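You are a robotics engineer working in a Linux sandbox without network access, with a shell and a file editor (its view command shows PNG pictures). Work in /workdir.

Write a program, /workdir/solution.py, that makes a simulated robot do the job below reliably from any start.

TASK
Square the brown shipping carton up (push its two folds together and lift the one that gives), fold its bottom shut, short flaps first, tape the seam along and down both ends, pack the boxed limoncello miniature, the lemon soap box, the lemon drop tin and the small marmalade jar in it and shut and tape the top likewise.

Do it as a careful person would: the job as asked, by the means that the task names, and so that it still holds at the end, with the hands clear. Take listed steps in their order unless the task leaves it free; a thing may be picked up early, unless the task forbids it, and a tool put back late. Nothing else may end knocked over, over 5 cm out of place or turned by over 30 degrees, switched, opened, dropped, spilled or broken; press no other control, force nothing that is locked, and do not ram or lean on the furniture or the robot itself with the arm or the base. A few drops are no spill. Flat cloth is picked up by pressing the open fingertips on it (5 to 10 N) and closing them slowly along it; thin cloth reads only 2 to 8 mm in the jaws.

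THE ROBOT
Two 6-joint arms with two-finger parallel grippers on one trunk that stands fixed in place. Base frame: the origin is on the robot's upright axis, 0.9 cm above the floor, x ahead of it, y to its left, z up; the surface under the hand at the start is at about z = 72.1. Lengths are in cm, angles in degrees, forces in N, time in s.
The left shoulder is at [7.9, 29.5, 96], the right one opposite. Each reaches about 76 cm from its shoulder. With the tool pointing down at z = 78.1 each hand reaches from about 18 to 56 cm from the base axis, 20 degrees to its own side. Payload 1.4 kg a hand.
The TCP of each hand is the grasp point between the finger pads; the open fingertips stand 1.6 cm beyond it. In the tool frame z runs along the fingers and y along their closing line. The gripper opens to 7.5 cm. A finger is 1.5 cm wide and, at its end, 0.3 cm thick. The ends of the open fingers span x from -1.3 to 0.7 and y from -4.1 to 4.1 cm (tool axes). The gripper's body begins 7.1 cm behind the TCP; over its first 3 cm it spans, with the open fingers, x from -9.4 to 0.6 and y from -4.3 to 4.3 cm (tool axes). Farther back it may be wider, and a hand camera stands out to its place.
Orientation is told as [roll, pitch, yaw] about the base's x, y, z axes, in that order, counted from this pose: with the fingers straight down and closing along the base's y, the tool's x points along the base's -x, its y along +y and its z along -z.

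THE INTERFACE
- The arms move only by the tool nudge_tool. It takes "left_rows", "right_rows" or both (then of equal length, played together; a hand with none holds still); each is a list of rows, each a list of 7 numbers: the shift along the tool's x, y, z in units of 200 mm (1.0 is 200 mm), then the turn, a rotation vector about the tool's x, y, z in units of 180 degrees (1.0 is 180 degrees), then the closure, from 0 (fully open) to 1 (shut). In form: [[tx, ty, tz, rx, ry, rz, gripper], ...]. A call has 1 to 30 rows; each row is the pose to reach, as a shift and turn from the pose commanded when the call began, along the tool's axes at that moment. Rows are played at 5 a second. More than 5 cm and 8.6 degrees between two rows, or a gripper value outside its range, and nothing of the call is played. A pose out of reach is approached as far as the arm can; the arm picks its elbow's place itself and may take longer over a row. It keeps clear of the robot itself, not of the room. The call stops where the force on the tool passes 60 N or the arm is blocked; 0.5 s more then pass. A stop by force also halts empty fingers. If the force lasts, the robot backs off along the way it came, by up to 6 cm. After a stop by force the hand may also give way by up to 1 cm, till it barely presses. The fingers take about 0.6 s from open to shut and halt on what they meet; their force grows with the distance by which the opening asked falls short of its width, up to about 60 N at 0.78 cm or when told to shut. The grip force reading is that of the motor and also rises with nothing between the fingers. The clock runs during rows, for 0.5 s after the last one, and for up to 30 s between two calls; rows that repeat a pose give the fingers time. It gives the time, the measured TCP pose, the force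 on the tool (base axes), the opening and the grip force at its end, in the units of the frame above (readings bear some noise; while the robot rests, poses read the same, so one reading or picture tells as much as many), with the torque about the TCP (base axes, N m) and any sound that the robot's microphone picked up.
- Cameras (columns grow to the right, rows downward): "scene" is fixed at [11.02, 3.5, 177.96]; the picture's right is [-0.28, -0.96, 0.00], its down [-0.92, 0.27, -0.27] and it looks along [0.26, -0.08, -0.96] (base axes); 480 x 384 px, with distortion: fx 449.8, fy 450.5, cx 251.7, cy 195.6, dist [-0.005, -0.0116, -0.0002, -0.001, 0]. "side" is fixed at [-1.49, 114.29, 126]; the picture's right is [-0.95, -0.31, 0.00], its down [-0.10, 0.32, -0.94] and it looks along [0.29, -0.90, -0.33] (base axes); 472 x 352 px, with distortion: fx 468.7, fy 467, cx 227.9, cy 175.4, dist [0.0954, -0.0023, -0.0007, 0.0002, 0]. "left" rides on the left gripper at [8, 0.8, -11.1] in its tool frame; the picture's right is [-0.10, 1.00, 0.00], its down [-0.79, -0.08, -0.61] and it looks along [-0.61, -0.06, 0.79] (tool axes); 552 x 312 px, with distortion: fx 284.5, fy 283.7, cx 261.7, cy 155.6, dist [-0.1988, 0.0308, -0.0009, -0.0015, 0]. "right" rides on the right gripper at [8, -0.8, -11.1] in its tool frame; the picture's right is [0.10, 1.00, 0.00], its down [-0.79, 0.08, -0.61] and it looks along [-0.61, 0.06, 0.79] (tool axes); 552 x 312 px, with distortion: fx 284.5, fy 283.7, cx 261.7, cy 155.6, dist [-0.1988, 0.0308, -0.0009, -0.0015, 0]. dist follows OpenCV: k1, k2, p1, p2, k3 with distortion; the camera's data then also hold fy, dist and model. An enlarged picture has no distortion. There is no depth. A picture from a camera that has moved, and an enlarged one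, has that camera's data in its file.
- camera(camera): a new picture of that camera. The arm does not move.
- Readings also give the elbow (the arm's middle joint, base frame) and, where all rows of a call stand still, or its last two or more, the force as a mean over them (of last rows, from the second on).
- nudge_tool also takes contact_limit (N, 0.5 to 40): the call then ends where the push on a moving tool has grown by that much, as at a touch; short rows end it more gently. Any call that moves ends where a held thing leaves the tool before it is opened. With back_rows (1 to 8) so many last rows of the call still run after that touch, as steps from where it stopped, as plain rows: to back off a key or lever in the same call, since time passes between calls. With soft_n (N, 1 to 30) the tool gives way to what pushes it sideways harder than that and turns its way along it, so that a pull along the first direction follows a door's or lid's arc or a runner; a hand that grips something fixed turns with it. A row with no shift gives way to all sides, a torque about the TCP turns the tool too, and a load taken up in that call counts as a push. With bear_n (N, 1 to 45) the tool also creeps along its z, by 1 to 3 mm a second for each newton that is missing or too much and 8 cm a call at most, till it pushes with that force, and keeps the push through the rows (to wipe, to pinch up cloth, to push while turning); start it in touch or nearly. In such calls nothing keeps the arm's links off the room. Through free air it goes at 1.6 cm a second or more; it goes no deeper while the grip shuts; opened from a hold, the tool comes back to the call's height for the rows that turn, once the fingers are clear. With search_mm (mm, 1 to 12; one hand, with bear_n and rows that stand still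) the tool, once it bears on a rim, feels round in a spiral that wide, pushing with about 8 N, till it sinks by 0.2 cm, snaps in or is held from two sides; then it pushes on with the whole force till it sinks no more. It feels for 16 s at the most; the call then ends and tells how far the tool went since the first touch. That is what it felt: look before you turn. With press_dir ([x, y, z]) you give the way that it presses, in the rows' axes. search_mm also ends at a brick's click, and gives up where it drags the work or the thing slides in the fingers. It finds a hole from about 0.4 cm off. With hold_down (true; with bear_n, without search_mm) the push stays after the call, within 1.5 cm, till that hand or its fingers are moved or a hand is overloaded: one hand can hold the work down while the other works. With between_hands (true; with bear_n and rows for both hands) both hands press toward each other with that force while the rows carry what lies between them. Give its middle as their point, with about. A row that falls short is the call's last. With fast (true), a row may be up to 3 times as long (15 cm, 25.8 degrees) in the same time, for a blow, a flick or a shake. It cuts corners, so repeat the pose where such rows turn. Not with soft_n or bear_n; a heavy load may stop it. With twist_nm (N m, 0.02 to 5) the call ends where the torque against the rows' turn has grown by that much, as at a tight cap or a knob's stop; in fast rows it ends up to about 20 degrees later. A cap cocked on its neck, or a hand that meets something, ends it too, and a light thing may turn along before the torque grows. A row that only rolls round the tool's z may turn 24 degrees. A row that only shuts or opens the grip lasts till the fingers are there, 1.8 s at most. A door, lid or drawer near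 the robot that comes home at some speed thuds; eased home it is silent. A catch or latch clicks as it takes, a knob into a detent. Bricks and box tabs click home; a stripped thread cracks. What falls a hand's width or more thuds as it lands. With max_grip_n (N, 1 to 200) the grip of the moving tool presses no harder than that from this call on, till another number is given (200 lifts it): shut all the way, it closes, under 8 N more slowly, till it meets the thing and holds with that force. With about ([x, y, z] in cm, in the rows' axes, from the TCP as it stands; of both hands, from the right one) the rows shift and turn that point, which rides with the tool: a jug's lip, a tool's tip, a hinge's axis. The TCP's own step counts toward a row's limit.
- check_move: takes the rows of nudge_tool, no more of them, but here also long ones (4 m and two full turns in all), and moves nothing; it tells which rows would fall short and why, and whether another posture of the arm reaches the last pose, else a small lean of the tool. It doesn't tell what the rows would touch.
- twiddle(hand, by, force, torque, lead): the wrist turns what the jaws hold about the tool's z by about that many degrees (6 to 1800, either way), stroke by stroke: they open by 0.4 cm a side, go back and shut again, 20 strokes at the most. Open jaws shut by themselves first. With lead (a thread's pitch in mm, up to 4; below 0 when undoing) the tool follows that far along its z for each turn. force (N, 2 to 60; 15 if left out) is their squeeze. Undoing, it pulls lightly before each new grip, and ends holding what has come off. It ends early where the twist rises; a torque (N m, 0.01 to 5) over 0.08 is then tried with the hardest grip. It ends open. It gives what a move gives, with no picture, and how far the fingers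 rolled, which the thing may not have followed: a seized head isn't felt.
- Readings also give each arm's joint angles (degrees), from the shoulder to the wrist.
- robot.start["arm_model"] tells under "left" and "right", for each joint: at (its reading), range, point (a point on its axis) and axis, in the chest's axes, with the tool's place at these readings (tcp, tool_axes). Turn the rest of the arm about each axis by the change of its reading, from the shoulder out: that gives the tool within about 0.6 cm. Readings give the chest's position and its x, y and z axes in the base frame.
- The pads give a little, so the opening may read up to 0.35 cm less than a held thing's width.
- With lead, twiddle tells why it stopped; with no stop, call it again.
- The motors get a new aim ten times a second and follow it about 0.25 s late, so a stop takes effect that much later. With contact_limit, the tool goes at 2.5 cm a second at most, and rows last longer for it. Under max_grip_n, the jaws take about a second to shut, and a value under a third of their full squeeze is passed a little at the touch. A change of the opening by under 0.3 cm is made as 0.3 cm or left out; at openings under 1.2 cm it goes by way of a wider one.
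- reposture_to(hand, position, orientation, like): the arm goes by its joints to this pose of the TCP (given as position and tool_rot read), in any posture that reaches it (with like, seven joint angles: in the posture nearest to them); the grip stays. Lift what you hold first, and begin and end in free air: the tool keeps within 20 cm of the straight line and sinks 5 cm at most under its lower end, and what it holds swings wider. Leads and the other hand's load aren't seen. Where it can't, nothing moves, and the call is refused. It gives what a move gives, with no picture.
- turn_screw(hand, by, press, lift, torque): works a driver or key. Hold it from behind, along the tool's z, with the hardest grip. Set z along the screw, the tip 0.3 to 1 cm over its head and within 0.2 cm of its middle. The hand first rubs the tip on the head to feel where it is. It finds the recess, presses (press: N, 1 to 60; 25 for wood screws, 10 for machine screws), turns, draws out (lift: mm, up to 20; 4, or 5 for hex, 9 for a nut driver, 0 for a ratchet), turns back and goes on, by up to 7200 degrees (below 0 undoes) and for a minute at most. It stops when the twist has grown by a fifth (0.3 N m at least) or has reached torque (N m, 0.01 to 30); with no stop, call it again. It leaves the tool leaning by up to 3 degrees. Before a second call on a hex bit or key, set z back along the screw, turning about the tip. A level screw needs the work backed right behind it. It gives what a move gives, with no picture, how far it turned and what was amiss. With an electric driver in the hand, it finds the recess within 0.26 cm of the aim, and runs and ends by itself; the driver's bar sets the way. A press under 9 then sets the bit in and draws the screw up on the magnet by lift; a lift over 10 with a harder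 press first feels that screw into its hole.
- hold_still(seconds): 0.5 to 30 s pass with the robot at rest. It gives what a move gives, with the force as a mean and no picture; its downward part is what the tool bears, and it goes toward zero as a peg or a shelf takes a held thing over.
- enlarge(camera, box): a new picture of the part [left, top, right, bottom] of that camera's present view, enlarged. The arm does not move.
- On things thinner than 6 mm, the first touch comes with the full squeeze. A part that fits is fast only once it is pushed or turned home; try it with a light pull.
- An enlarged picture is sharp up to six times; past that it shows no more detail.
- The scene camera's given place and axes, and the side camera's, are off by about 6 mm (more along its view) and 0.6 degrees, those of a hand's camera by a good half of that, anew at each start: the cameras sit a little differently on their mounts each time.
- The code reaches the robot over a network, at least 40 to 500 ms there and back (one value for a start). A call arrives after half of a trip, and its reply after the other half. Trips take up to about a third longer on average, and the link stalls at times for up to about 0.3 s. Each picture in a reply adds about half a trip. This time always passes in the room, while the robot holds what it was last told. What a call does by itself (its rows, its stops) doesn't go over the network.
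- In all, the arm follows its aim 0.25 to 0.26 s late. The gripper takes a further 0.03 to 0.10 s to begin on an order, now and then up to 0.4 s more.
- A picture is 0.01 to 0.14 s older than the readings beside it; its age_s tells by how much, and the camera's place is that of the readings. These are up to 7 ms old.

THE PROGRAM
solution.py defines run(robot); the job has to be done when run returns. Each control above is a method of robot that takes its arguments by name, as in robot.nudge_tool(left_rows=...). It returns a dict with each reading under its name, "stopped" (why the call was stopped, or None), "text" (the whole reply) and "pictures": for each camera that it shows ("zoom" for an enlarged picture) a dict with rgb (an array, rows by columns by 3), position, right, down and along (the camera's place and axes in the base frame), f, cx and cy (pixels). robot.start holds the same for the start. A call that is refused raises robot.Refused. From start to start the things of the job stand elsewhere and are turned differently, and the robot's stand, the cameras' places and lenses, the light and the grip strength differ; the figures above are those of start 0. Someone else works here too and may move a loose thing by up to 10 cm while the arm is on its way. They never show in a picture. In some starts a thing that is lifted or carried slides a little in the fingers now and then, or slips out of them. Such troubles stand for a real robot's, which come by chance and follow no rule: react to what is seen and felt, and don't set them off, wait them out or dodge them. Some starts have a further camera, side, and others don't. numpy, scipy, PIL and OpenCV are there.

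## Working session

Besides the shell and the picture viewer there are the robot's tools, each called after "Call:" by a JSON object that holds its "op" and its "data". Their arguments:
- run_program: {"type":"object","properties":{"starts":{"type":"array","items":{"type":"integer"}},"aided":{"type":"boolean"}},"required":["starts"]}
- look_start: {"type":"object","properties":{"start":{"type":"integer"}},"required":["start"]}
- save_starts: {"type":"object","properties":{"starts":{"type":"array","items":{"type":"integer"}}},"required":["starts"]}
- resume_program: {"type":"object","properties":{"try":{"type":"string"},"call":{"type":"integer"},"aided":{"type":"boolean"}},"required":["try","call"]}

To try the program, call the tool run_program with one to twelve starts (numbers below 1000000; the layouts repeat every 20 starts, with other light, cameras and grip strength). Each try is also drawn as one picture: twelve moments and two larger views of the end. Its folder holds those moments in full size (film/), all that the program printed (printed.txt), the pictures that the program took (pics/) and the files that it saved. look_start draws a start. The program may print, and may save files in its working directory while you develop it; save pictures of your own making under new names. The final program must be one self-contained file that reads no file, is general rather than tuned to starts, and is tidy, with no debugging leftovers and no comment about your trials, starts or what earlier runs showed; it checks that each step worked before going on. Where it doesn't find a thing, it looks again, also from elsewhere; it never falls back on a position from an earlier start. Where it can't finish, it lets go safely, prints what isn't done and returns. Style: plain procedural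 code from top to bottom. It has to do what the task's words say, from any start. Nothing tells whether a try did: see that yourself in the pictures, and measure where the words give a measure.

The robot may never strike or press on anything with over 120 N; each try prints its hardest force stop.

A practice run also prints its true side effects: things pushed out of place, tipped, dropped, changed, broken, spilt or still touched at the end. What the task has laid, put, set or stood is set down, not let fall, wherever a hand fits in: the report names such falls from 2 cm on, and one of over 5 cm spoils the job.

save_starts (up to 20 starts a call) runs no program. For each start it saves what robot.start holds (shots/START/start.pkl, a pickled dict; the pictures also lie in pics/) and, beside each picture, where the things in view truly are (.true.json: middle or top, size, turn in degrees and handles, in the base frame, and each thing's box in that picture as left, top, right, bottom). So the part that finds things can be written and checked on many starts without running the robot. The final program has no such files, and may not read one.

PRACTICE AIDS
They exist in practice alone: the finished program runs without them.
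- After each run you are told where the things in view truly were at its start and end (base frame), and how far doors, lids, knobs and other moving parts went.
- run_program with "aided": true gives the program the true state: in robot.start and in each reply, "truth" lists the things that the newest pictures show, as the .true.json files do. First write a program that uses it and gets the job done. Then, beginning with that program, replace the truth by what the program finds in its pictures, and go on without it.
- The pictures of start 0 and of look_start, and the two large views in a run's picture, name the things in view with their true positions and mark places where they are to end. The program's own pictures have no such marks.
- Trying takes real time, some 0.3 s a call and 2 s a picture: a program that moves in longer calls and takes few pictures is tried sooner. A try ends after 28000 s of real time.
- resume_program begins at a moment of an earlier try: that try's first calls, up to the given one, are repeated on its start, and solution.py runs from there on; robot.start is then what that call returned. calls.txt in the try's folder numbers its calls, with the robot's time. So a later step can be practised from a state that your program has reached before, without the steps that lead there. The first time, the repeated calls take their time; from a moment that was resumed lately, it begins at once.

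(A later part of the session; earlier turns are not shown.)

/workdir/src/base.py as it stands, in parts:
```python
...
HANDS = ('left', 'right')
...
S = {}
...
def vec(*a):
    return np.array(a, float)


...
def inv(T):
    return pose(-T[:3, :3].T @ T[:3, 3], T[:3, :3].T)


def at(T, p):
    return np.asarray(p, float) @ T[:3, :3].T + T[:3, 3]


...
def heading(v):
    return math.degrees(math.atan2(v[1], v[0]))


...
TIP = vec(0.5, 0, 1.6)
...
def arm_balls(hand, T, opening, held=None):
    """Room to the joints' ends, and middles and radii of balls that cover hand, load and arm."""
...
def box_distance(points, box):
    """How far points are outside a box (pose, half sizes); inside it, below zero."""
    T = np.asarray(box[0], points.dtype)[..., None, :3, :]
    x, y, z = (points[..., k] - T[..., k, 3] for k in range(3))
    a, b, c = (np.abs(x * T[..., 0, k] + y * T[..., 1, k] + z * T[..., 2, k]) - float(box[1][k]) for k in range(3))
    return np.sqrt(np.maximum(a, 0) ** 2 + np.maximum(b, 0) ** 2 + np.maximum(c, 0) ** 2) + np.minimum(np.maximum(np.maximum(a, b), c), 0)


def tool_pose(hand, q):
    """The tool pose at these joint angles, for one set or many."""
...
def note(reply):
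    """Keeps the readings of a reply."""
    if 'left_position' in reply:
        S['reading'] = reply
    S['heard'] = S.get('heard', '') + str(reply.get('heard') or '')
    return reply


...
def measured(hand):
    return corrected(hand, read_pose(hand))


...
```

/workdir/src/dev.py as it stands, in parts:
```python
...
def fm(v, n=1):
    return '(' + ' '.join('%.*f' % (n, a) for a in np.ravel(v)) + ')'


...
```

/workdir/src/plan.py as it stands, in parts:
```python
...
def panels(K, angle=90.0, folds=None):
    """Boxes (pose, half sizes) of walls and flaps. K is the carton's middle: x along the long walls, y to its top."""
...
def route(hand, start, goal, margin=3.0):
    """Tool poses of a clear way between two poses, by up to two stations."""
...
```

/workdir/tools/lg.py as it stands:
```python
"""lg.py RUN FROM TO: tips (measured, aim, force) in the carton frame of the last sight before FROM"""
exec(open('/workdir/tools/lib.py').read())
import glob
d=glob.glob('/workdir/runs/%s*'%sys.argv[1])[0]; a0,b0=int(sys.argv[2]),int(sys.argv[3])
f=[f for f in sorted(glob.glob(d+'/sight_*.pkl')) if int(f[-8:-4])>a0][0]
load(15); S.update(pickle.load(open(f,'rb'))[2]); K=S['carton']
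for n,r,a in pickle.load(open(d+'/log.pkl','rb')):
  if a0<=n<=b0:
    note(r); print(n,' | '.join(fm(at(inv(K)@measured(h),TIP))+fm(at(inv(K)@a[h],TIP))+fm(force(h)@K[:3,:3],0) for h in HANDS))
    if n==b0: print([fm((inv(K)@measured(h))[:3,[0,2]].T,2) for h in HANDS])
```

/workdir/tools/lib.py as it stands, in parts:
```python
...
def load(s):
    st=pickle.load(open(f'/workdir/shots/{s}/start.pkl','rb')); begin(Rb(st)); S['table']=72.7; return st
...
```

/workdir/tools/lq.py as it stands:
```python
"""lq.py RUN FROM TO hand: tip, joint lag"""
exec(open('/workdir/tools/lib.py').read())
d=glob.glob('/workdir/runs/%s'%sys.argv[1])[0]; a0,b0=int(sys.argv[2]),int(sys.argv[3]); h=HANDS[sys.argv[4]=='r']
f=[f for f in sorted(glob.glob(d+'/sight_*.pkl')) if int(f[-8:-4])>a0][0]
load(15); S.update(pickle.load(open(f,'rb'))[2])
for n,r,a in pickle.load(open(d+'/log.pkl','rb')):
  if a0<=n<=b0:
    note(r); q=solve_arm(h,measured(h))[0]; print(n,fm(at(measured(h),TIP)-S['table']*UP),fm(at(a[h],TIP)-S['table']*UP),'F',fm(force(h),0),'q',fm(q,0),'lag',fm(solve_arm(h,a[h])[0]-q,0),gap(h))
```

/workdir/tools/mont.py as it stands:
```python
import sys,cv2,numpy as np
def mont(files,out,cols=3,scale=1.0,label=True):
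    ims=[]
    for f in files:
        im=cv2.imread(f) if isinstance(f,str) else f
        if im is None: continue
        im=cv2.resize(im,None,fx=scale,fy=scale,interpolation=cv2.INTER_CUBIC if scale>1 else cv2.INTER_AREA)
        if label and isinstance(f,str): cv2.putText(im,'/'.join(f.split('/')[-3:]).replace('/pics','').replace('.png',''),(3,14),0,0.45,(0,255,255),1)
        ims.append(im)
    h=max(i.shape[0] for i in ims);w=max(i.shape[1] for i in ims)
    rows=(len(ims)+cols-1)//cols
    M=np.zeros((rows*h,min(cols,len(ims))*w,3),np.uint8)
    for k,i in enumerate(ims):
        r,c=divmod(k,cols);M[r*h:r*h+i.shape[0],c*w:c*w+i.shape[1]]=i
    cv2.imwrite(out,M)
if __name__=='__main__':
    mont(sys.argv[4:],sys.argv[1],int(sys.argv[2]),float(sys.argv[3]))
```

```bash
cd /workdir; sed -n '1,/^def squaring_place/p' src/square.py | head -60; sed -n '/^def slide_carton/,/^def square_up/p' src/square.py; python3 tools/lq.py 083_start7 233 241 r | cut -c1-130;  python3 tools/lq.py 083_start7 233 241 l | cut -c1-130
```

```text
# ---------------------------------------------------------------- squaring the carton

FLAT_OUTLINE = outline((-LENGTH / 2, -HEIGHT / 2 - FLAP), (LENGTH / 2 + WIDTH, HEIGHT / 2 + FLAP))
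PIN = vec(1, -10.8, 0.3)


def bench_frame():
    """The pose, on the bench, of the middle of the wall that the carton lies on."""
    C = S['carton'] @ pose((-WIDTH / 2 * math.cos(math.radians(S['angle'])), 0, 0))
    return pose(on_bench(C[:3, 3]), C[:3, :3])


def opened(C, angle):
    return C @ pose(fold_place(angle, WIDTH / 2) - (LENGTH / 2, 0, -BOARD)), angle, {}


def fold_place(angle, reach=WIDTH):
    """A point of the wall that rises as the carton opens."""
    return vec(LENGTH / 2 + reach * math.cos(math.radians(angle)), 0, reach * math.sin(math.radians(angle)))


def pushers(lean):
    """Hand rotations in which the flank of the closed fingers faces a fold, with their tips leaning so far along x."""
    return np.array([rot((1, 0, 0), spin) @ rot((0, -1, 0), lean) @ down(yaw) for spin in range(-30, 51, 5) for yaw in (90, -90)])


def rocked(T, C, degrees):
    return turned(T, at(T, TIP), C[:3, 1], degrees)


def pinning():
    """Tool poses, as seen from the carton, that pin its lower flap."""
    return placed([PIN], slanted(range(0, 91, 10), (35, 45, 55), range(-105, 106, 15)))


def squaring_hands(C):
    """How well the hands can square the carton here, and their rotations: to stop the left fold, push the right one, pin a flap."""
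    jobs = (('left', placed([(-11, -1, 0), (-13.2, -1, 0)], pushers(15)), (24, 0, -7), ()),
            ('right', placed([(25, -1, 0.5), (27.8, -1, 0), fold_place(45), fold_place(90)], pushers(-4)), (-24, 0, 0), ()),
            ('left', pinning(), (0, 0, 0), (28, 135)))
    merit, turns = [], []
    for hand, paths, push, angles in jobs:
        bonus = 8 * (utmost(hand, C @ paths[:, 0], (C[:3, :3] @ push, TIP))[1] - 1) if any(push) else 0
        boxes = boxes_but('carton') + [box for angle in angles for box in panels(*opened(C, angle)).values()]
        k, best = choose(hand, C @ paths, bonus - np.abs(paths[:, 0, 2, 0] + 0.3), 1.5, opening=0.1, boxes=boxes, touching=True, partner=False)
        merit.append(best)
        turns.append(paths[k, 0, :3, :3])
    return merit, turns


def squaring_place(now):
def slide_carton(now, goal):
    """A fingertip of each hand presses on the flat carton, and they slide it to the goal, or to a station on a clear way there."""
    detours = np.random.default_rng(0).normal(size=(600, 3)) * np.linspace(0, 1, 600)[:, None]
    stations = (now + goal) / 2 + detours * (6, 6, 12)
    ways = np.concatenate([np.linspace(now, stations, 8)[1:], np.linspace(stations, goal, 8)[1:-1]])
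    room = room_for(bench_pose(ways), FLAT_OUTLINE, 14, 'carton')
    k = np.argmax(np.minimum(room, 1).sum(0) - 2 * np.linalg.norm(detours, axis=1) ** 0.5)
    way = bench_pose(np.linspace(now, goal if k == 0 and abs(goal[2] - now[2]) < 60 else stations[k], 7))
    spots, turns, paths, bonus = grid_of((-8, -2, 4, 10, 15), (-9, -3, 3, 9), 0.8), gripping(slanted(range(0, 360, 20), (10, 20, 30, 40, 50), range(0, 360, 20)), -UP), {}, {}
    for hand in HANDS:
        aside = SIDE[hand] * (spots - (3, 0, 0)) @ way[3, 1, :3]
        paths[hand] = np.concatenate([placed([at(C, p) for C in way], turns) for p in spots[aside > 3]])
        bonus[hand] = np.repeat(aside[aside > 3] / 8, len(turns)) - paths[hand][:, 0, 2, 2]
    paths = choose_pair(paths, bonus, 3, opening=0.1, touching=True, boxes=boxes_but('carton'))
    paths = {hand: path for hand, path in paths.items() if merits(hand, path[None], opening=0.1, touching=True, boxes=boxes_but('carton')) > 1}
    for hand in paths:
        travel(hand, eased(hand, shifted(paths[hand][0], 4 * UP)), 0.1)
    move(speed=4, wait=2, **{hand: [path[0], pressing(hand, path[0], (-8 * UP, TIP))] for hand, path in paths.items()})
    pulls = {hand: 3 * unit(path[1, :3, 3] - path[0, :3, 3]) for hand, path in paths.items()}
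    for k in (1, 2, 3, 4, 5, 6, 6, 6):
        move(speed=5, **{hand: pressing(hand, path[k], (pulls[hand] - 7 * UP, TIP)) for hand, path in paths.items()})
        pulls = {hand: np.clip(pulls[hand] + (path[k] - measured(hand))[:3, 3] * (1.2, 1.2, 0), -9, 9) for hand, path in paths.items()}
    move(speed=8, **{hand: [measured(hand), eased(hand, shifted(measured(hand), 5 * UP))] for hand in paths})
    note_carton(*opened(way[-1], FLAT_ANGLE))
    see_flat_carton(on_bench(S['carton'][:3, 3]), 22)


def place_flat_carton(tolerance):
    """Slides the flat carton till it lies about as well for squaring as it can."""
    for _ in range(6):
        C = bench_frame()
        now = vec(*C[:2, 3], wrap(heading(C[:3, 0]) + 110) - 110)
        goal, gain = squaring_place(now)
        if gain < tolerance:
            break
        slide_carton(now, goal)


def tip_distance():
    return np.linalg.norm(at(measured('left'), TIP) - at(measured('right'), TIP))


def push_folds(newtons):
    """The hands push the two folds together, rocking till they bear evenly on them, and the right one lifts its fold as it gives."""
    C = bench_frame()
    (stop, push, _), along = squaring_hands(C)[1], C[:3, 0]
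    stop, start = C @ placed((-11.7, -1, 0), stop), C @ placed((27.8, -1, 0), push)
    travel('left', eased('left', shifted(stop, 4 * UP - 1.5 * along)), 0.1)
    move(speed=5, left=[shifted(stop, UP - 1.5 * along), shifted(stop, -1.5 * along), pressing('left', stop, (-3 * UP, TIP))])
    travel('right', eased('right', shifted(start, 4 * UP)), 0.1)
    move(speed=3, right=[start, shifted(start, -4 * along)])

    def squeeze(angle, strength=12, left=0, right=0):
        T = C @ placed(fold_place(angle) - (1.2, 1, 0.5), push)
        thrust = unit(at(stop, TIP) - at(T, TIP)) * strength
        move(speed=4, turn_speed=10, wait=2, left=pressing('left', rocked(stop, C, left), (-thrust * (1, 1, 0) - 7 * UP, TIP)),
             right=pressing('right', rocked(T, C, right), (thrust, TIP)))
        if S.get('verbose', 0) > 1: print('%d,%d,%d %.0f/%.0f d%.1f:%.1f' % (angle, left, right, -force('left') @ along, force('right') @ along, tip_distance(), true_carton()[1]), end=' | ')  #dev
        return tip_distance()

    flat = squeeze(FLAT_ANGLE)
    for left, right in ((0, 0), (-6, 0), (6, 0), (-6, -3), (6, -3), (-6, 3), (6, 3), (0, 0)):
        squeeze(7, newtons, left, right)
    squeeze(20, 15)
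    gave = squeeze(38) < flat - 1
    for angle in (54, 68, 82) if gave else (20, FLAT_ANGLE):
        squeeze(angle, 10)
    shot()  #dev
    move(speed=6, right=list(C @ placed([fold_place(65, 15), fold_place(40, 16), fold_place(20, 17.5)], push)) if gave else start,
         left=pressing('left', stop, (-3 * UP, TIP)))
    move(speed=8, left=[stop, eased('left', shifted(stop, 6 * UP - 2 * along))], right=eased('right', shifted(S['aim']['right'], 3 * UP)))
    note_carton(*opened(C, 30 if gave else FLAT_ANGLE))
    see_carton(spread=2.5, angle_spread=15)


def overbend():
    """With the lower flap pinned, pushes the walls so far past square that they spring back to square."""
    C, now = bench_frame(), S['angle']
    angles = np.r_[np.linspace(now - 12, 136, 9), 120, 100, 82]
    states = [opened(C, a) for a in np.maximum(angles, now)]
    points = [fold_place(a) - fold_place(max(a, 90), 2.2) + fold_place(0, 0) for a in angles]
    pushes = placed(points, gripping(slanted(range(90, 271, 15), (10, 20, 30, 40), range(0, 360, 15)), vec(-1, 0, 0)))
    pair = choose_pair({'left': C @ pinning().repeat(len(angles), 1), 'right': C @ pushes}, {'left': 0, 'right': -pushes[:, 0, 0, 2]},
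                       opening=0.1, touching=True, **surroundings(states, ['right', 'back']))
    pin, way = pair['left'][0], pair['right']
    thrusts = [C[:3, :3] @ rot((0, -1, 0), a) @ UP * np.clip(a - rest, 0, 54) / 6 for a, rest in zip(angles, np.repeat((now, 85), (9, 3)))]
    travel('left', pin @ pose((0, 0, -5)), 0.1)
    move(speed=4, left=[shifted(pin, 1.2 * UP), pin, pressing('left', pin, (-17 * UP, TIP))])
    travel('right', shifted(way[0], 2 * C[:3, 0]), 0.1)
    for part, wait in ((slice(9), 6), (slice(9, None), 0)):
        move(speed=7, wait=wait, right=[pressing('right', T, (thrust, TIP)) for T, thrust in zip(way[part], thrusts[part])],
             left=[pressing('left', pin, (-thrust * (1, 1, 0) - 17 * UP, TIP)) for thrust in thrusts[part]])
        if wait and S.get('verbose', 0) > 1: shot(); dbg('', 'right', TIP, C, ' '); true_carton('pushed')  #dev
    move(speed=6, left=[pin, pin @ pose((0, 0, -5))], right=shifted(way[-1], 4 * C[:3, 0] + 3 * UP))
    note_carton(*opened(C, 88))
    see_carton(spread=2, angle_spread=12)


def square_up():
233 (29.3 -41.0 43.8) (29.1 -40.8 43.8) F (-0 -0 -1) q (-25 -25 85 70 90 0) lag (0 -0 0 0 0 -0) 0.0
234 (29.3 -41.0 43.8) (29.1 -40.8 43.8) F (1 1 -1) q (-25 -25 85 70 90 0) lag (0 -0 0 0 0 -0) 0.0
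235 (40.1 -31.8 3.0) (40.2 -31.5 3.2) F (-4 1 0) q (-23 34 121 14 52 3) lag (0 -0 -0 0 -0 0) 0.0
236 (48.8 -7.8 10.1) (48.4 -7.1 7.4) F (-7 -8 11) q (14 34 103 10 64 43) lag (2 3 0 -2 2 1) 0.0
237 (48.8 -7.8 10.1) (48.4 -7.1 7.4) F (-7 -8 11) q (14 34 103 10 64 43) lag (2 3 0 -2 2 1) 0.0
238 (45.5 -18.6 12.5) (45.3 -18.6 12.7) F (-1 1 -1) q (0 22 113 19 59 29) lag (-0 -1 1 -0 -0 -0) 0.0
239 (43.7 -22.3 15.3) (43.8 -22.3 15.7) F (-0 2 -0) q (-6 18 112 28 56 22) lag (-0 -1 0 -0 -0 0) 0.0
240 (43.7 -22.3 15.3) (43.8 -22.3 15.7) F (0 0 -1) q (-6 18 112 28 56 22) lag (-0 -1 0 -0 -0 0) 0.0
241 (29.0 -40.9 43.4) (29.1 -40.8 43.8) F (0 2 -4) q (-26 -25 86 70 89 -1) lag (1 0 -1 0 1 1) 0.0
233 (36.4 -0.9 3.5) (36.5 -0.7 3.2) F (0 -2 1) q (55 35 142 -51 102 -52) lag (-1 0 -0 -0 -1 -0) 0.0
234 (38.7 -3.6 0.0) (31.7 4.9 -9.4) F (-5 2 20) q (54 45 131 -50 98 -53) lag (-1 6 2 17 -3 3) 0.0
235 (38.7 -3.6 -0.0) (31.7 4.9 -9.4) F (-3 3 20) q (54 45 131 -50 98 -53) lag (-1 6 2 17 -3 3) 0.0
236 (38.7 -3.9 0.2) (31.6 0.2 -8.0) F (-3 6 18) q (54 45 131 -50 98 -53) lag (1 5 1 13 -8 3) 0.0
237 (38.7 -3.9 0.2) (31.6 0.2 -8.0) F (-3 5 17) q (54 45 131 -50 98 -53) lag (1 5 1 13 -8 3) 0.0
238 (38.7 -3.6 -0.1) (31.7 4.9 -9.4) F (-5 2 21) q (54 45 131 -50 98 -53) lag (-1 6 2 17 -3 3) 0.0
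239 (36.3 -0.5 2.6) (36.5 -0.7 3.2) F (0 -1 -4) q (55 36 142 -52 100 -52) lag (0 -1 -0 0 0 -0) 0.0
240 (29.1 40.7 43.3) (29.1 40.8 43.8) F (1 -1 -2) q (-25 -26 87 69 89 -1) lag (0 1 -2 1 1 1) 0.0
241 (29.1 40.7 43.3) (29.1 40.8 43.8) F (1 -1 -1) q (-25 -26 87 69 89 -1) lag (0 1 -2 1 1 1) 0.0
```

```bash
cd /workdir; sed -n 230,246p runs/083_start7/calls.txt | tr '\n' ' '; ls runs/083_start7/film; python3 - <<'EOF'
import pickle
for n,r,a in pickle.load(open('/workdir/runs/083_start7/log.pkl','rb')):
    if 232<=n<=244: print(n, r.get('heard'), r.get('clock'))
EOF
grep -c . runs/083_start7/calls.txt; grep -n "camera\|enlarge" runs/083_start7/calls.txt | awk '{print NR": "$0}' | sed -n '/:22[0-9] /p;/:23[0-9] /p;/:24[0-9] /p' | tr '\n' ' '; ls runs/083_start7/pics | grep png | sed -n '55,90p' | tr '\n' ' '
```

```text
230 520.9 s nudge_tool 231 524.2 s nudge_tool 232 524.4 s enlarge 233 533.1 s nudge_tool 234 539.0 s nudge_tool 235 543.0 s nudge_tool 236 549.7 s nudge_tool 237 551.5 s nudge_tool 238 554.7 s nudge_tool 239 558.8 s nudge_tool 240 566.6 s nudge_tool 241 570.0 s nudge_tool 242 570.3 s enlarge 243 570.7 s camera 244 571.1 s enlarge 245 579.1 s camera 246 580.1 s nudge_tool 00_0s.png
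01_37s.png
02_89s.png
03_150s.png
04_215s.png
05_306s.png
06_432s.png
07_579s.png
08_643s.png
09_698s.png
10_744s.png
11_760s.png
233 None 533.1
234 None 539.0
235 None 543.0
236 None 549.7
237 None 551.5
238 None 554.7
239 None 558.8
240 None 566.6
241 None 570.0
319
44: 232:232 524.4 s enlarge 45: 242:242 570.3 s enlarge 46: 243:243 570.7 s camera 47: 244:244 571.1 s enlarge 48: 245:245 579.1 s camera 293_zoom.png 294_scene.png 303_zoom.png 304_scene.png 305_zoom.png 306_scene.png 313_zoom.png 314_scene.png 315_zoom.png 316_scene.png 324_zoom.png 325_scene.png 326_zoom.png 327_scene.png 334_zoom.png 335_scene.png 336_zoom.png 337_scene.png 345_zoom.png 346_scene.png 347_zoom.png 348_scene.png 355_zoom.png 356_scene.png 357_zoom.png 358_scene.png 
```

```bash
cd /workdir; ls runs/083_start7/pics | grep png | sed -n '40,55p' | tr '\n' ' '; cd runs/083_start7; python3 ../../tools/mont.py /workdir/view/a.png 3 0.7 $(ls pics/*.png | sed -n '44,49p')
```

```text
186_zoom.png 187_zoom.png 209_zoom.png 210_zoom.png 226_zoom.png 227_zoom.png 244_zoom.png 245_zoom.png 270_zoom.png 281_zoom.png 282_scene.png 283_zoom.png 284_scene.png 291_zoom.png 292_scene.png 293_zoom.png 
```

View /workdir/view/a.png

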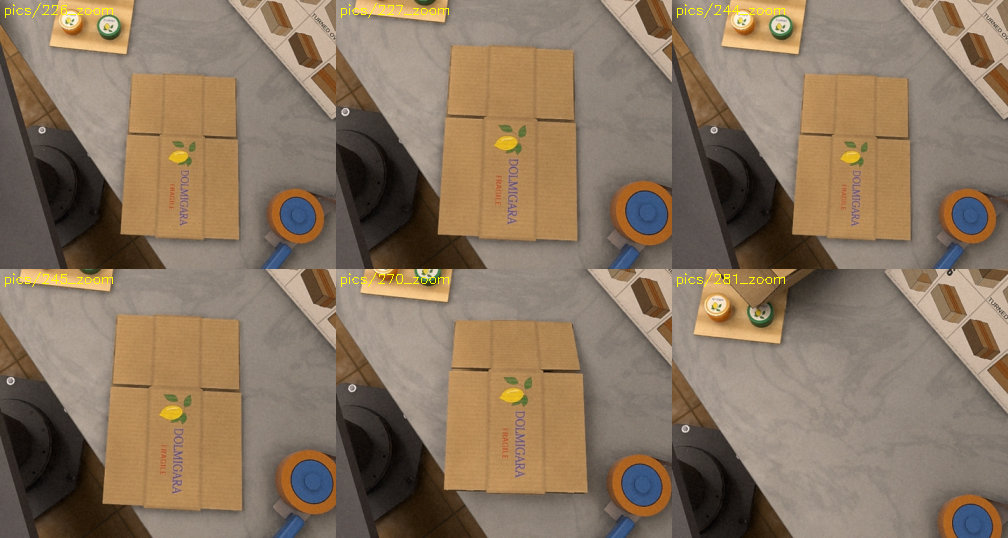

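```bash
cd /workdir; cat tools/lib.py; cat > /tmp/t.py <<'EOF'
import os; os.environ['PARTS']='base plan see spot find survey square handle tape close pack main dev'
exec(open('/workdir/tools/lib.py').read())
d='/workdir/runs/083_start7'
load(15); S.update(pickle.load(open(d+'/sight_0242.pkl','rb'))[2])
L={n:(r,a) for n,r,a in pickle.load(open(d+'/log.pkl','rb'))}
K=S['carton']; print(fm(K[:3,3]),heading(K[:3,0]),S['angle'])
P=panels(K,S['angle'])
def near(T):
    _,m,r=arm_balls('left',T,0.1)
    dd={k:(box_distance(m,b)-r) for k,b in P.items()}
    k=min(dd,key=lambda k:dd[k].min()); return k,dd[k].argmin(),round(dd[k].min(),1),fm(at(inv(K),m[dd[k].argmin()])),'tip',fm(at(inv(K)@T,TIP)),'cam',fm(at(inv(K)@T,(9,0.8,-12.4)))
for n in (234,238,239):
    note(L[n][0]); print(n,near(measured('left')))
S['aim']=dict(L[239][1]); S['gap']={h:0.1 for h in HANDS}
for T in route('left',S['aim']['left'],tool_pose('left', vec(-25, -25, 85, 70, 90, 0)))[:14]: print(near(T))
EOF
python3 /tmp/t.py
```

```text
import sys,os
sys.path.insert(0,'/workdir/tools')
from mont import mont
for _p in os.environ.get('PARTS','base plan see spot find survey square handle tape close pack dev').split(): exec(compile(open(f'/workdir/src/{_p}.py').read(),_p,'exec'))
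def draw(view,boxes,camera=None,im=None,col=None):
    im=view['rgb'][:,:,::-1].astype(np.uint8).copy() if im is None else im
    camera=view['pose'] if camera is None else camera
    w,l,n,c=edge_marks(view,camera,boxes)
    if len(w):
        for p,k in zip(project(view,mark_places(boxes,w,l),camera)[0],np.abs(c).argmax(1)): cv2.circle(im,tuple((p*8).round().astype(int)),6,col or [(0,0,255),(0,255,0),(255,0,0)][k],-1,cv2.LINE_AA,3)
    cv2.drawContours(im,cv2.findContours(view['hidden'],cv2.RETR_LIST,cv2.CHAIN_APPROX_NONE)[0],-1,(255,255,0),1)
    return im
class Rb:
    def __init__(s,st): s.start=st
def load(s):
    st=pickle.load(open(f'/workdir/shots/{s}/start.pkl','rb')); begin(Rb(st)); S['table']=72.7; return st
def ck(f,s=15):
    load(s); c=pickle.load(open('/workdir/runs/'+f,'rb')); S.update(c[0]); TRUTH.clear(); TRUTH.update(c[1])
def refresh(v):
    v['rgb']=v['rgb'].astype(np.float32); soft=np.log(cv2.GaussianBlur(v['rgb'],(0,0),0.6)+8)
    v['warmth'],v['light']=soft[...,0]-soft[...,2],soft[...,:2].mean(-1)
    if v['owner']=='scene': paint(v['hidden'], v, at(PLATE[0], CUBE * (PLATE[1] + 0.5)))
    return v
def survey_of(s):
    load(s); V,T,K,z=pickle.load(open(f'/workdir/runs/0{68 if s<12 else 69}_start{s}/survey.pkl','rb'))
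    for v in V.values(): refresh(v)
    L=pickle.load(open('/workdir/tools/lay.pkl','rb'))[s]
    return V,{**L['T'],**T},L
def mapim(a):
    a=np.asarray(a)
    if a.dtype==bool: a=a*255
    a=np.clip(a,0,255).astype(np.uint8)
    a=np.dstack([a]*3) if a.ndim==2 else a[:,:,::-1]
    return a[::-1,::-1].copy()
def mp(p): return (int(MAP.shape[1]-1-(p[1]-MAP[0,0,1])/MAP_CELL),int(MAP.shape[0]-1-(p[0]-MAP[0,0,0])/MAP_CELL))
import glob
def sight(f):
    load(15); V,args,s,T,n=pickle.load(open(f,'rb')); S.update(s); TRUTH.clear(); TRUTH.update(T); S['robot'].n=n
    return [refresh(v) for v in V],args
(49.9 -6.6 81.2) -111.38052283655188 88
234 (('front', 'bottom'), np.int64(0), np.float64(-0.3), '(1.2 -11.6 -7.6)', 'tip', '(1.3 -11.5 -7.8)', 'cam', '(-10.9 -21.2 -2.6)')
238 (('front', 'bottom'), np.int64(0), np.float64(-0.3), '(1.2 -11.6 -7.6)', 'tip', '(1.2 -11.6 -7.9)', 'cam', '(-10.9 -21.2 -2.7)')
239 (('front', 'bottom'), np.int64(1), np.float64(3.2), '(-0.7 -15.2 -5.3)', 'tip', '(-0.7 -14.9 -5.3)', 'cam', '(-12.7 -24.8 -0.0)')
(('front', 'bottom'), np.int64(1), np.float64(4.4), '(-2.9 -15.0 -3.6)', 'tip', '(-3.0 -14.7 -3.6)', 'cam', '(-13.9 -25.5 2.2)')
(('back', 'bottom'), np.int64(40), np.float64(5.1), '(0.4 -18.8 9.0)', 'tip', '(-5.4 -15.0 -2.4)', 'cam', '(-15.2 -26.6 3.9)')
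(('left', 'bottom'), np.int64(0), np.float64(4.3), '(-7.9 -15.6 -0.8)', 'tip', '(-7.9 -15.5 -1.1)', 'cam', '(-16.4 -27.8 5.8)')
(('left', 'bottom'), np.int64(0), np.float64(4.0), '(-10.4 -16.4 0.6)', 'tip', '(-10.3 -16.4 0.3)', 'cam', '(-17.6 -29.1 7.6)')
(('back', 'bottom'), np.int64(22), np.float64(3.8), '(-7.0 -17.4 8.0)', 'tip', '(-13.0 -16.0 0.7)', 'cam', '(-19.5 -28.9 8.4)')
(('back', 'bottom'), np.int64(22), np.float64(3.1), '(-9.9 -16.5 8.9)', 'tip', '(-15.6 -16.0 1.3)', 'cam', '(-21.4 -29.1 9.2)')
(('back', 'bottom'), np.int64(31), np.float64(3.6), '(-10.1 -16.7 10.4)', 'tip', '(-18.3 -16.3 2.0)', 'cam', '(-23.3 -29.5 10.2)')
(('back', 'bottom'), np.int64(31), np.float64(4.8), '(-13.2 -16.3 11.6)', 'tip', '(-20.8 -16.9 2.8)', 'cam', '(-25.1 -30.3 11.3)')
(('back', 'bottom'), np.int64(38), np.float64(7.4), '(-14.0 -18.1 13.3)', 'tip', '(-23.2 -17.9 3.7)', 'cam', '(-26.8 -31.3 12.5)')
(('back', 'bottom'), np.int64(38), np.float64(9.9), '(-16.9 -18.3 14.9)', 'tip', '(-25.5 -19.2 4.8)', 'cam', '(-28.3 -32.6 13.7)')
(('back', 'bottom'), np.int64(38), np.float64(13.0), '(-19.7 -18.8 16.5)', 'tip', '(-27.5 -20.8 6.0)', 'cam', '(-29.6 -34.2 15.1)')
(('back', 'bottom'), np.int64(38), np.float64(16.2), '(-22.4 -19.6 18.3)', 'tip', '(-29.3 -22.6 7.2)', 'cam', '(-30.6 -36.0 16.6)')
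(('back', 'bottom'), np.int64(38), np.float64(19.4), '(-24.9 -20.8 20.0)', 'tip', '(-30.7 -24.6 8.6)', 'cam', '(-31.3 -37.9 18.2)')
(('back', 'bottom'), np.int64(38), np.float64(22.7), '(-27.2 -22.2 21.8)', 'tip', '(-31.8 -26.7 10.1)', 'cam', '(-31.7 -40.0 19.8)')
```

```bash
cd /workdir; sed -n '/\[409\]/,$p' runs/083_start9/log.txt | cut -c1-150 | head -24; python3 tools/lg.py 083_start9 328 343 | cut -c1-140
```

```text
[409] pair (0 4 4): (44 -15 -46) a88 (69 67) sh0.78 | a87 lb=71 rb=66
   [412] stopped in row 4 (right hand): the held thing left the tool; the commanded pose is now the measured one
[417] crease r 1.9/2.1: (43 -15 -47) a87  sh0.68 | a87 lb=127
[424] crease r 2.1/2.1: (43 -15 -43) a87  sh0.75 | a88 
[460] pair (0 2): (43 -16 -44) a87 (2 -1) sh0.54 WIDE7 | a88 bb=1 fb=-0 rb=86
[497] pair (6 9): (43 -16 -44) a87 (47 1) sh0.76 | a87 bb=1 fb=46
[531] pair (0 6): (43 -15 -43) a87 (2 46) sh0.56 | a88 bb=1 fb=46 rb=86
[565] pair (0 2): (42 -17 -45) a87 (2 46) sh0.55 | a88 bb=1 fb=46 rb=86
[599] pair (0 2): (41 -18 -50) a87 (2 46) sh0.54 WIDE6 | a88 bb=1 fb=46 rb=86
   [629] stopped in row 1 (left hand): the force on the tool passed its limit at 60 N (the readings are from after the stop); the commanded pose is no
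Trouble: a hand met something
   FAILED [629] play:336 < move:356 < push_flaps:1606 < fold_long_flaps:1895 < shut_bottom:1909
[642] take_stock: (40 -18 -38) a88 (45 1) sh0.78 | a89 bb=2 fb=44 rb=86
Not done: fold the bottom shut, tape the bottom, pack the goods, fold the top shut, tape the top, put the tape gun back
329 (-6.4 -6.7 -0.4)(-9.7 -1.1 -0.6)(-6 -12 -0) | (6.1 -6.6 0.3)(4.8 -3.4 -1.6)(0 -8 -2)
331 (-6.4 -6.6 -0.3)(-10.7 0.1 -0.7)(-6 -12 -1) | (6.0 -6.4 0.3)(4.4 -2.8 -2.2)(-1 -9 -4)
333 (-6.5 -6.4 -0.3)(-11.7 1.1 -0.8)(-6 -13 -0) | (6.0 -6.4 0.3)(4.1 -2.3 -2.6)(-1 -11 -1)
335 (-6.5 -6.1 -0.3)(-13.9 2.9 -0.7)(-2 -16 -0) | (6.1 -6.1 0.3)(4.8 -1.3 -3.0)(-1 -15 -0)
337 (-6.6 -5.9 -0.2)(-15.2 4.0 -0.7)(-3 -20 -0) | (6.1 -5.9 0.3)(4.5 -0.6 -3.7)(-2 -15 -2)
339 (-6.6 -5.8 -0.3)(-15.7 4.3 -0.8)(-4 -19 0) | (6.2 -5.9 0.2)(4.3 -0.1 -4.3)(0 -19 1)
340 (-6.8 -5.5 -0.3)(-17.3 5.2 -0.6)(-2 -21 -1) | (6.3 -5.7 0.2)(5.6 0.5 -4.3)(-3 -19 -1)
341 (-6.7 -5.0 -0.1)(-18.7 6.0 -0.4)(2 -19 0) | (6.4 -5.2 0.3)(6.8 0.8 -4.2)(-5 -20 -2)
342 (-6.3 -3.2 -0.1)(-20.0 6.6 -0.2)(3 -1 0) | (6.1 -1.9 -1.1)(8.2 1.0 -4.0)(1 -0 1)
```

```bash
cd /workdir; for s in 6 8 10 14 15 16 17 2 13; do echo == $s; sed -n '/CHECKPOINT 2/,/CHECKPOINT 3/p' runs/083_start$s/log.txt | grep -E '^\[|Trouble' | sed -E 's/^\[([0-9]+)\] /\1 /; s/ sh0\./ s/' | cut -c1-100 | awk -v n=$([ $s = 8 ] && echo 22 || echo 12) 'NR<=n' | grep -v crease; done; python3 tools/lg.py 083_start9 425 440 | cut -c1-140; python3 tools/lg.py 083_start9 618 629 | cut -c1-140
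```

```text
== 6
152 carry r 1.1 2-8 to (47 -20 -119): (47 -19 -120) a85  s60 | a83 
170 carry r 0.3 0-9 to (44 -16 -43): (44 -16 -41) a84  s69 | a83 
179 bend: (45 -17 -42) a84 (23) s64 | a84 lb=23
188 bend: (45 -16 -41) a85 (29) s58 | a86 rb=28
229 pair (2 4 8): (45 -16 -42) a87 (66 67) s61 | a87 lb=68 rb=66
283 pair (7 9): (46 -16 -42) a88 (49 -2) s74 | a87 bb=-1 fb=48 rb=86
322 pair (7 9): (45 -17 -41) a88 (48 45) s79 | a87 bb=47 fb=46
== 8
305 carry r 0.9 2-8 to (48 -10 -114): (48 -9 -113) a85  s66 | a84  OFF 5.6 2
323 carry l 0.7 0-9 to (45 -15 -45): (45 -15 -45) a85  s67 | a85  OFF 5.7 1
332 bend: (45 -15 -45) a85 (28) s70 | a86 lb=28 OFF 5.7 1
341 bend: (45 -15 -45) a85 (30) s69 | a86 rb=28 OFF 5.7 1
376 pair (16 16 16): (45 -15 -44) a86 (45 37) s58 | a87 lb=40 rb=39 OFF 5.8 1
385 bend: (46 -15 -39) a88 (33) s64 | a87 lb=33 OFF 5.7 1
394 bend: (46 -15 -35) a88 (34) s70 | a87 rb=32 OFF 5.7 1
431 pair (16 16 16): (46 -15 -35) a87 (54 47) s62 | a87 lb=46 rb=46 OFF 5.7 1
442 bend: (44 -10 -17) a87 (37) s72 WIDE1 | a86 lb=36 OFF 5.7 1
451 bend: (43 -11 -11) a87 (39) s70 | a87 rb=36 OFF 5.7 1
491 pair (16 16 16): (43 -11 -10) a87 (55 48) s77 | a86 lb=46 rb=46 OFF 5.7 1
500 bend: (43 -11 -13) a88 (38) s56 | a85 bt=17 lb=46 OFF 5.7 1
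509 bend: (43 -12 -10) a88 (38) s65 | a87 bt=6 lb=46 rb=36 OFF 5.7 1
546 pair (16 16 16): (43 -12 -11) a88 (62 48) s62 | a87 bt=6 lb=46 rb=46 OFF 5.7 1
555 bend: (43 -13 -5) a90 (38) s57 | a87 bt=6 lb=46 rb=36 OFF 5.8 1
604 pair (16 16 16): (43 -13 -5) a89 (60 49) s59 | a87 bt=7 lb=47 rb=47 OFF 5.7 1
Trouble: the short bottom flaps do not stay folded
612 take_stock: (43 -12 -5) a88 (-1 48 -1 53) s66 | a87 bb=-2 bt=7 fb=-1 lb=47 rb=47 OFF 5.8 1
630 carry r 1.8 0-9 to (45 -15 -45): (45 -15 -45) a86  s58 | a86 bt=7 lb=47 OFF 5.7 1
669 pair (16 16 16): (46 -15 -45) a86 (59 48) s56 | a87 bt=7 lb=47 rb=47 OFF 5.7 1
680 bend: (44 -15 -39) a86 (36) s55 WIDE6 | a87 bt=6 lb=47 rb=37 OFF 5.8 1
719 pair (16 16 16): (44 -15 -38) a86 (55 47) s56 | a86 bt=8 lb=47 rb=47 OFF 5.8 1
== 10
169 carry r 1.4 2-9 to (46 -15 -128): (46 -14 -129) a90  s61 | a88 
187 carry r 0.2 0-9 to (45 -15 -45): (45 -15 -42) a87  s62 | a87 
196 bend: (45 -15 -40) a86 (29) s65 | a87 lb=26
205 bend: (45 -15 -40) a87 (29) s63 | a87 lb=26 rb=29
241 pair (3 3 7): (45 -15 -40) a87 (68 69) s63 | a87 lb=66 rb=66
274 carry r 1.7 0-9 to (45 -15 -45): (45 -15 -45) a87  s69 | a87 lb=86 rb=83
308 pair (6 9): (45 -14 -45) a87 (49 0) s74 | a88 bb=-1 fb=49 rb=85
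346 pair (5 9): (45 -15 -46) a88 (47 51) s63 | a87 bb=48 fb=48
== 14
151 carry r 0.9 2-8 to (46 -18 -119): (44 -16 -120) a80  s61 WIDE6 | a80 
169 carry r 0.3 0-9 to (44 -16 -46): (44 -16 -46) a79  s68 | a80 
178 bend: (43 -16 -51) a84 (30) s70 | a85 lb=27
187 bend: (43 -16 -51) a86 (29) s69 | a85 rb=28
216 pair (3 3 6): (44 -16 -49) a87 (66 67) s72 | a87 lb=65 rb=65
262 pair (6 8): (44 -15 -50) a87 (46 -1) s86 | a87 bb=-1 fb=47 rb=84
300 pair (8 10): (43 -16 -51) a87 (45 45) s74 | a87 bb=45 fb=45
== 15
145 carry r 1.0 2-9 to (47 -11 -125): (47 -10 -127) a85  s79 | a84 
163 carry r 0.3 0-9 to (46 -14 -44): (46 -14 -43) a84  s82 | a84 
172 bend: (46 -15 -45) a85 (30) s76 | a85 lb=28
181 bend: (46 -15 -46) a86 (30) s70 | a86 rb=29
218 pair (2 3 6): (46 -15 -45) a87 (67 66) s69 | a87 lb=71 rb=66
270 pair (7 9): (47 -15 -46) a89 (48 -1) s80 | a89 bb=-1 fb=49 rb=86
308 pair (6 11): (46 -16 -45) a88 (49 48) s78 | a87 bb=47 fb=48
== 16
164 carry r 1.1 2-8 to (46 -20 -129): (45 -20 -129) a84  s79 | a84 
182 carry r 0.3 0-9 to (43 -17 -48): (43 -17 -48) a84  s81 | a84 
191 bend: (43 -18 -49) a86 (27) s78 | a85 lb=28
200 bend: (43 -17 -50) a86 (29) s72 | a86 rb=28
231 pair (2 4 7): (43 -18 -50) a87 (67 65) s70 | a87 lb=66 rb=63
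281 pair (7 9): (43 -17 -49) a88 (46 -0) s67 | a88 bb=-1 fb=46 rb=85
319 pair (7 10): (42 -19 -48) a88 (46 44) s73 | a87 bb=44 fb=44
== 17
259 carry r 1.1 2-9 to (47 -7 -125): (48 -5 -126) a92  s60 | a90  OFF 0.7 5
279 carry r 0.2 0-9 to (45 -15 -45): (45 -16 -42) a88  s51 WIDE9 | a87  OFF 0.3 4
288 bend: (45 -16 -41) a86 (24) s56 | a87 lb=26 OFF 0.2 4
297 bend: (45 -15 -41) a84 (34) s64 | a86 rb=28 OFF 0.2 4
340 pair (2 3 13): (44 -15 -39) a89 (54 68) s63 WIDE2 | a89 lb=71 rb=66 OFF 0.4 3
377 carry r 1.9 0-9 to (45 -15 -45): (45 -15 -45) a87  s54 WIDE8 | a87 lb=86 rb=82 OFF 0.3 3
413 pair (6 10): (45 -15 -46) a86 (46 1) s53 WIDE7 | a87 bb=-1 fb=47 rb=84 OFF 0.2 3
453 pair (8 9): (44 -15 -46) a88 (45 45) s52 WIDE8 | a89 bb=45 fb=44 OFF 0.5 3
== 2
148 carry r 0.2 3-8 to (42 -28 -94): (39 -27 -92) a88  s80 | a88 
166 carry l 1.1 0-9 to (39 -22 -54): (39 -23 -54) a87  s72 | a87 
175 bend: (39 -23 -53) a86 (29) s77 | a86 lb=27
184 bend: (40 -23 -52) a86 (30) s72 | a86 rb=28
216 pair (3 5 6): (40 -23 -52) a86 (70 66) s69 | a87 lb=66 rb=64
265 pair (7 9): (40 -23 -53) a88 (47 -1) s68 | a89 bb=-1 fb=47 rb=86
303 pair (6 10): (39 -24 -53) a88 (47 47) s78 | a87 bb=46 fb=46
== 13
196 carry r -0.2 3-9 to (42 -27 -127) MISSED: (42 -25 -114) a89  s82 | a88 
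211 carry r 0.2 2-8 to (42 -27 -114): (44 -25 -109) a79  s64 | a80 
229 carry r 0.4 0-9 to (39 -25 -55): (39 -25 -56) a77  s66 | a80 
238 bend: (38 -26 -62) a82 (27) s60 | a84 lb=27
247 bend: (39 -26 -66) a85 (30) s57 | a86 rb=28
284 pair (16 16 16): (40 -26 -66) a87 (53 46) s54 WIDE8 | a87 lb=43 rb=43
293 bend: (40 -25 -64) a88 (33) s57 | a85 lb=38
302 bend: (39 -25 -62) a88 (35) s61 | a87 lb=38 rb=34
340 pair (1 6 6): (39 -25 -62) a88 (66 69) s61 | a87 lb=66 rb=68
372 carry r 1.7 0-9 to (39 -25 -55): (39 -25 -56) a89  s64 | a89 lb=83 rb=83
425 (-1.2 -7.2 10.4)(0.4 -9.3 10.0)(-1 -0 -0) | (7.1 -33.2 -27.9)(6.9 -33.1 -28.2)(-0 -3 1)
426 (-1.2 -7.1 10.4)(0.4 -9.3 10.0)(-1 0 -0) | (-0.2 -3.0 -10.0)(-0.4 -3.0 -10.1)(-2 -1 -1)
427 (-1.1 -7.1 9.4)(0.4 -9.7 9.1)(9 -2 2) | (-0.6 -2.9 -8.2)(-0.4 -3.0 -8.1)(-0 -2 -1)
428 (-1.0 -7.4 8.2)(0.3 -10.1 7.5)(2 -0 0) | (-0.3 -3.3 -7.6)(-0.1 -3.8 -7.3)(-0 1 -1)
429 (-1.0 -8.0 8.1)(0.3 -10.3 7.6)(-10 2 -2) | (-0.2 -3.3 -7.8)(-0.2 -3.4 -7.7)(-1 1 -1)
430 (-0.9 -8.2 8.1)(0.3 -10.6 7.3)(8 -2 2) | (-0.3 -3.2 -7.8)(-0.3 -3.3 -7.9)(0 -1 1)
431 (-0.9 -7.9 7.8)(0.2 -10.8 6.3)(6 -1 3) | (-0.3 -3.2 -7.8)(-0.2 -3.4 -7.8)(-2 1 -2)
432 (-0.9 -7.7 7.5)(0.0 -10.4 5.1)(9 -2 5) | (-0.2 -3.1 -8.0)(-0.2 -3.6 -7.5)(-1 -2 -2)
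433 (-1.0 -7.4 7.2)(-0.2 -9.9 4.2)(-9 2 2) | (-0.4 -3.0 -8.1)(-0.1 -3.7 -7.4)(-0 0 -2)
435 (-1.2 -6.4 7.0)(-0.4 -9.3 3.4)(-0 -0 4) | (-0.4 -3.0 -8.2)(-0.1 -3.8 -7.3)(1 -1 -3)
437 (-1.1 -6.2 6.9)(-0.2 -8.9 3.3)(10 -1 6) | (-0.4 -2.9 -8.4)(-0.2 -3.5 -7.6)(-0 -1 -5)
439 (-1.1 -6.0 6.7)(0.0 -8.6 3.1)(-6 0 4) | (-0.4 -2.8 -8.6)(-0.3 -3.3 -7.9)(-1 -2 -3)
619 (-0.9 -6.8 6.2)(-2.6 -2.6 1.6)(-1 -11 7) | (-0.4 -2.8 -8.6)(-0.0 -3.6 -7.3)(1 -3 -3)
621 (-0.9 -6.8 6.1)(-3.6 -1.2 1.3)(5 -14 7) | (-0.4 -2.9 -8.6)(0.1 -3.8 -7.0)(2 -3 -3)
623 (-1.0 -6.6 6.1)(-4.7 0.9 2.0)(3 -19 6) | (-0.4 -2.8 -8.7)(-0.1 -3.6 -7.4)(0 -1 -5)
625 (-1.2 -6.3 6.0)(-5.9 2.2 1.8)(3 -20 6) | (-0.4 -2.8 -8.7)(0.0 -3.7 -7.2)(-0 -0 -5)
627 (-1.2 -6.1 6.1)(-6.7 3.9 3.0)(-0 -22 4) | (-0.4 -2.7 -8.7)(-0.3 -3.2 -7.9)(0 -2 -1)
629 (-1.8 -3.7 6.7)(-7.5 4.7 3.1)(-3 1 -0) | (-0.3 -2.5 -9.2)(-0.2 -3.2 -7.9)(0 1 -0)
['(0.38 -0.17 -0.91 0.44 0.90 0.01)', '(-0.94 -0.05 0.33 0.08 0.93 0.36)']
```

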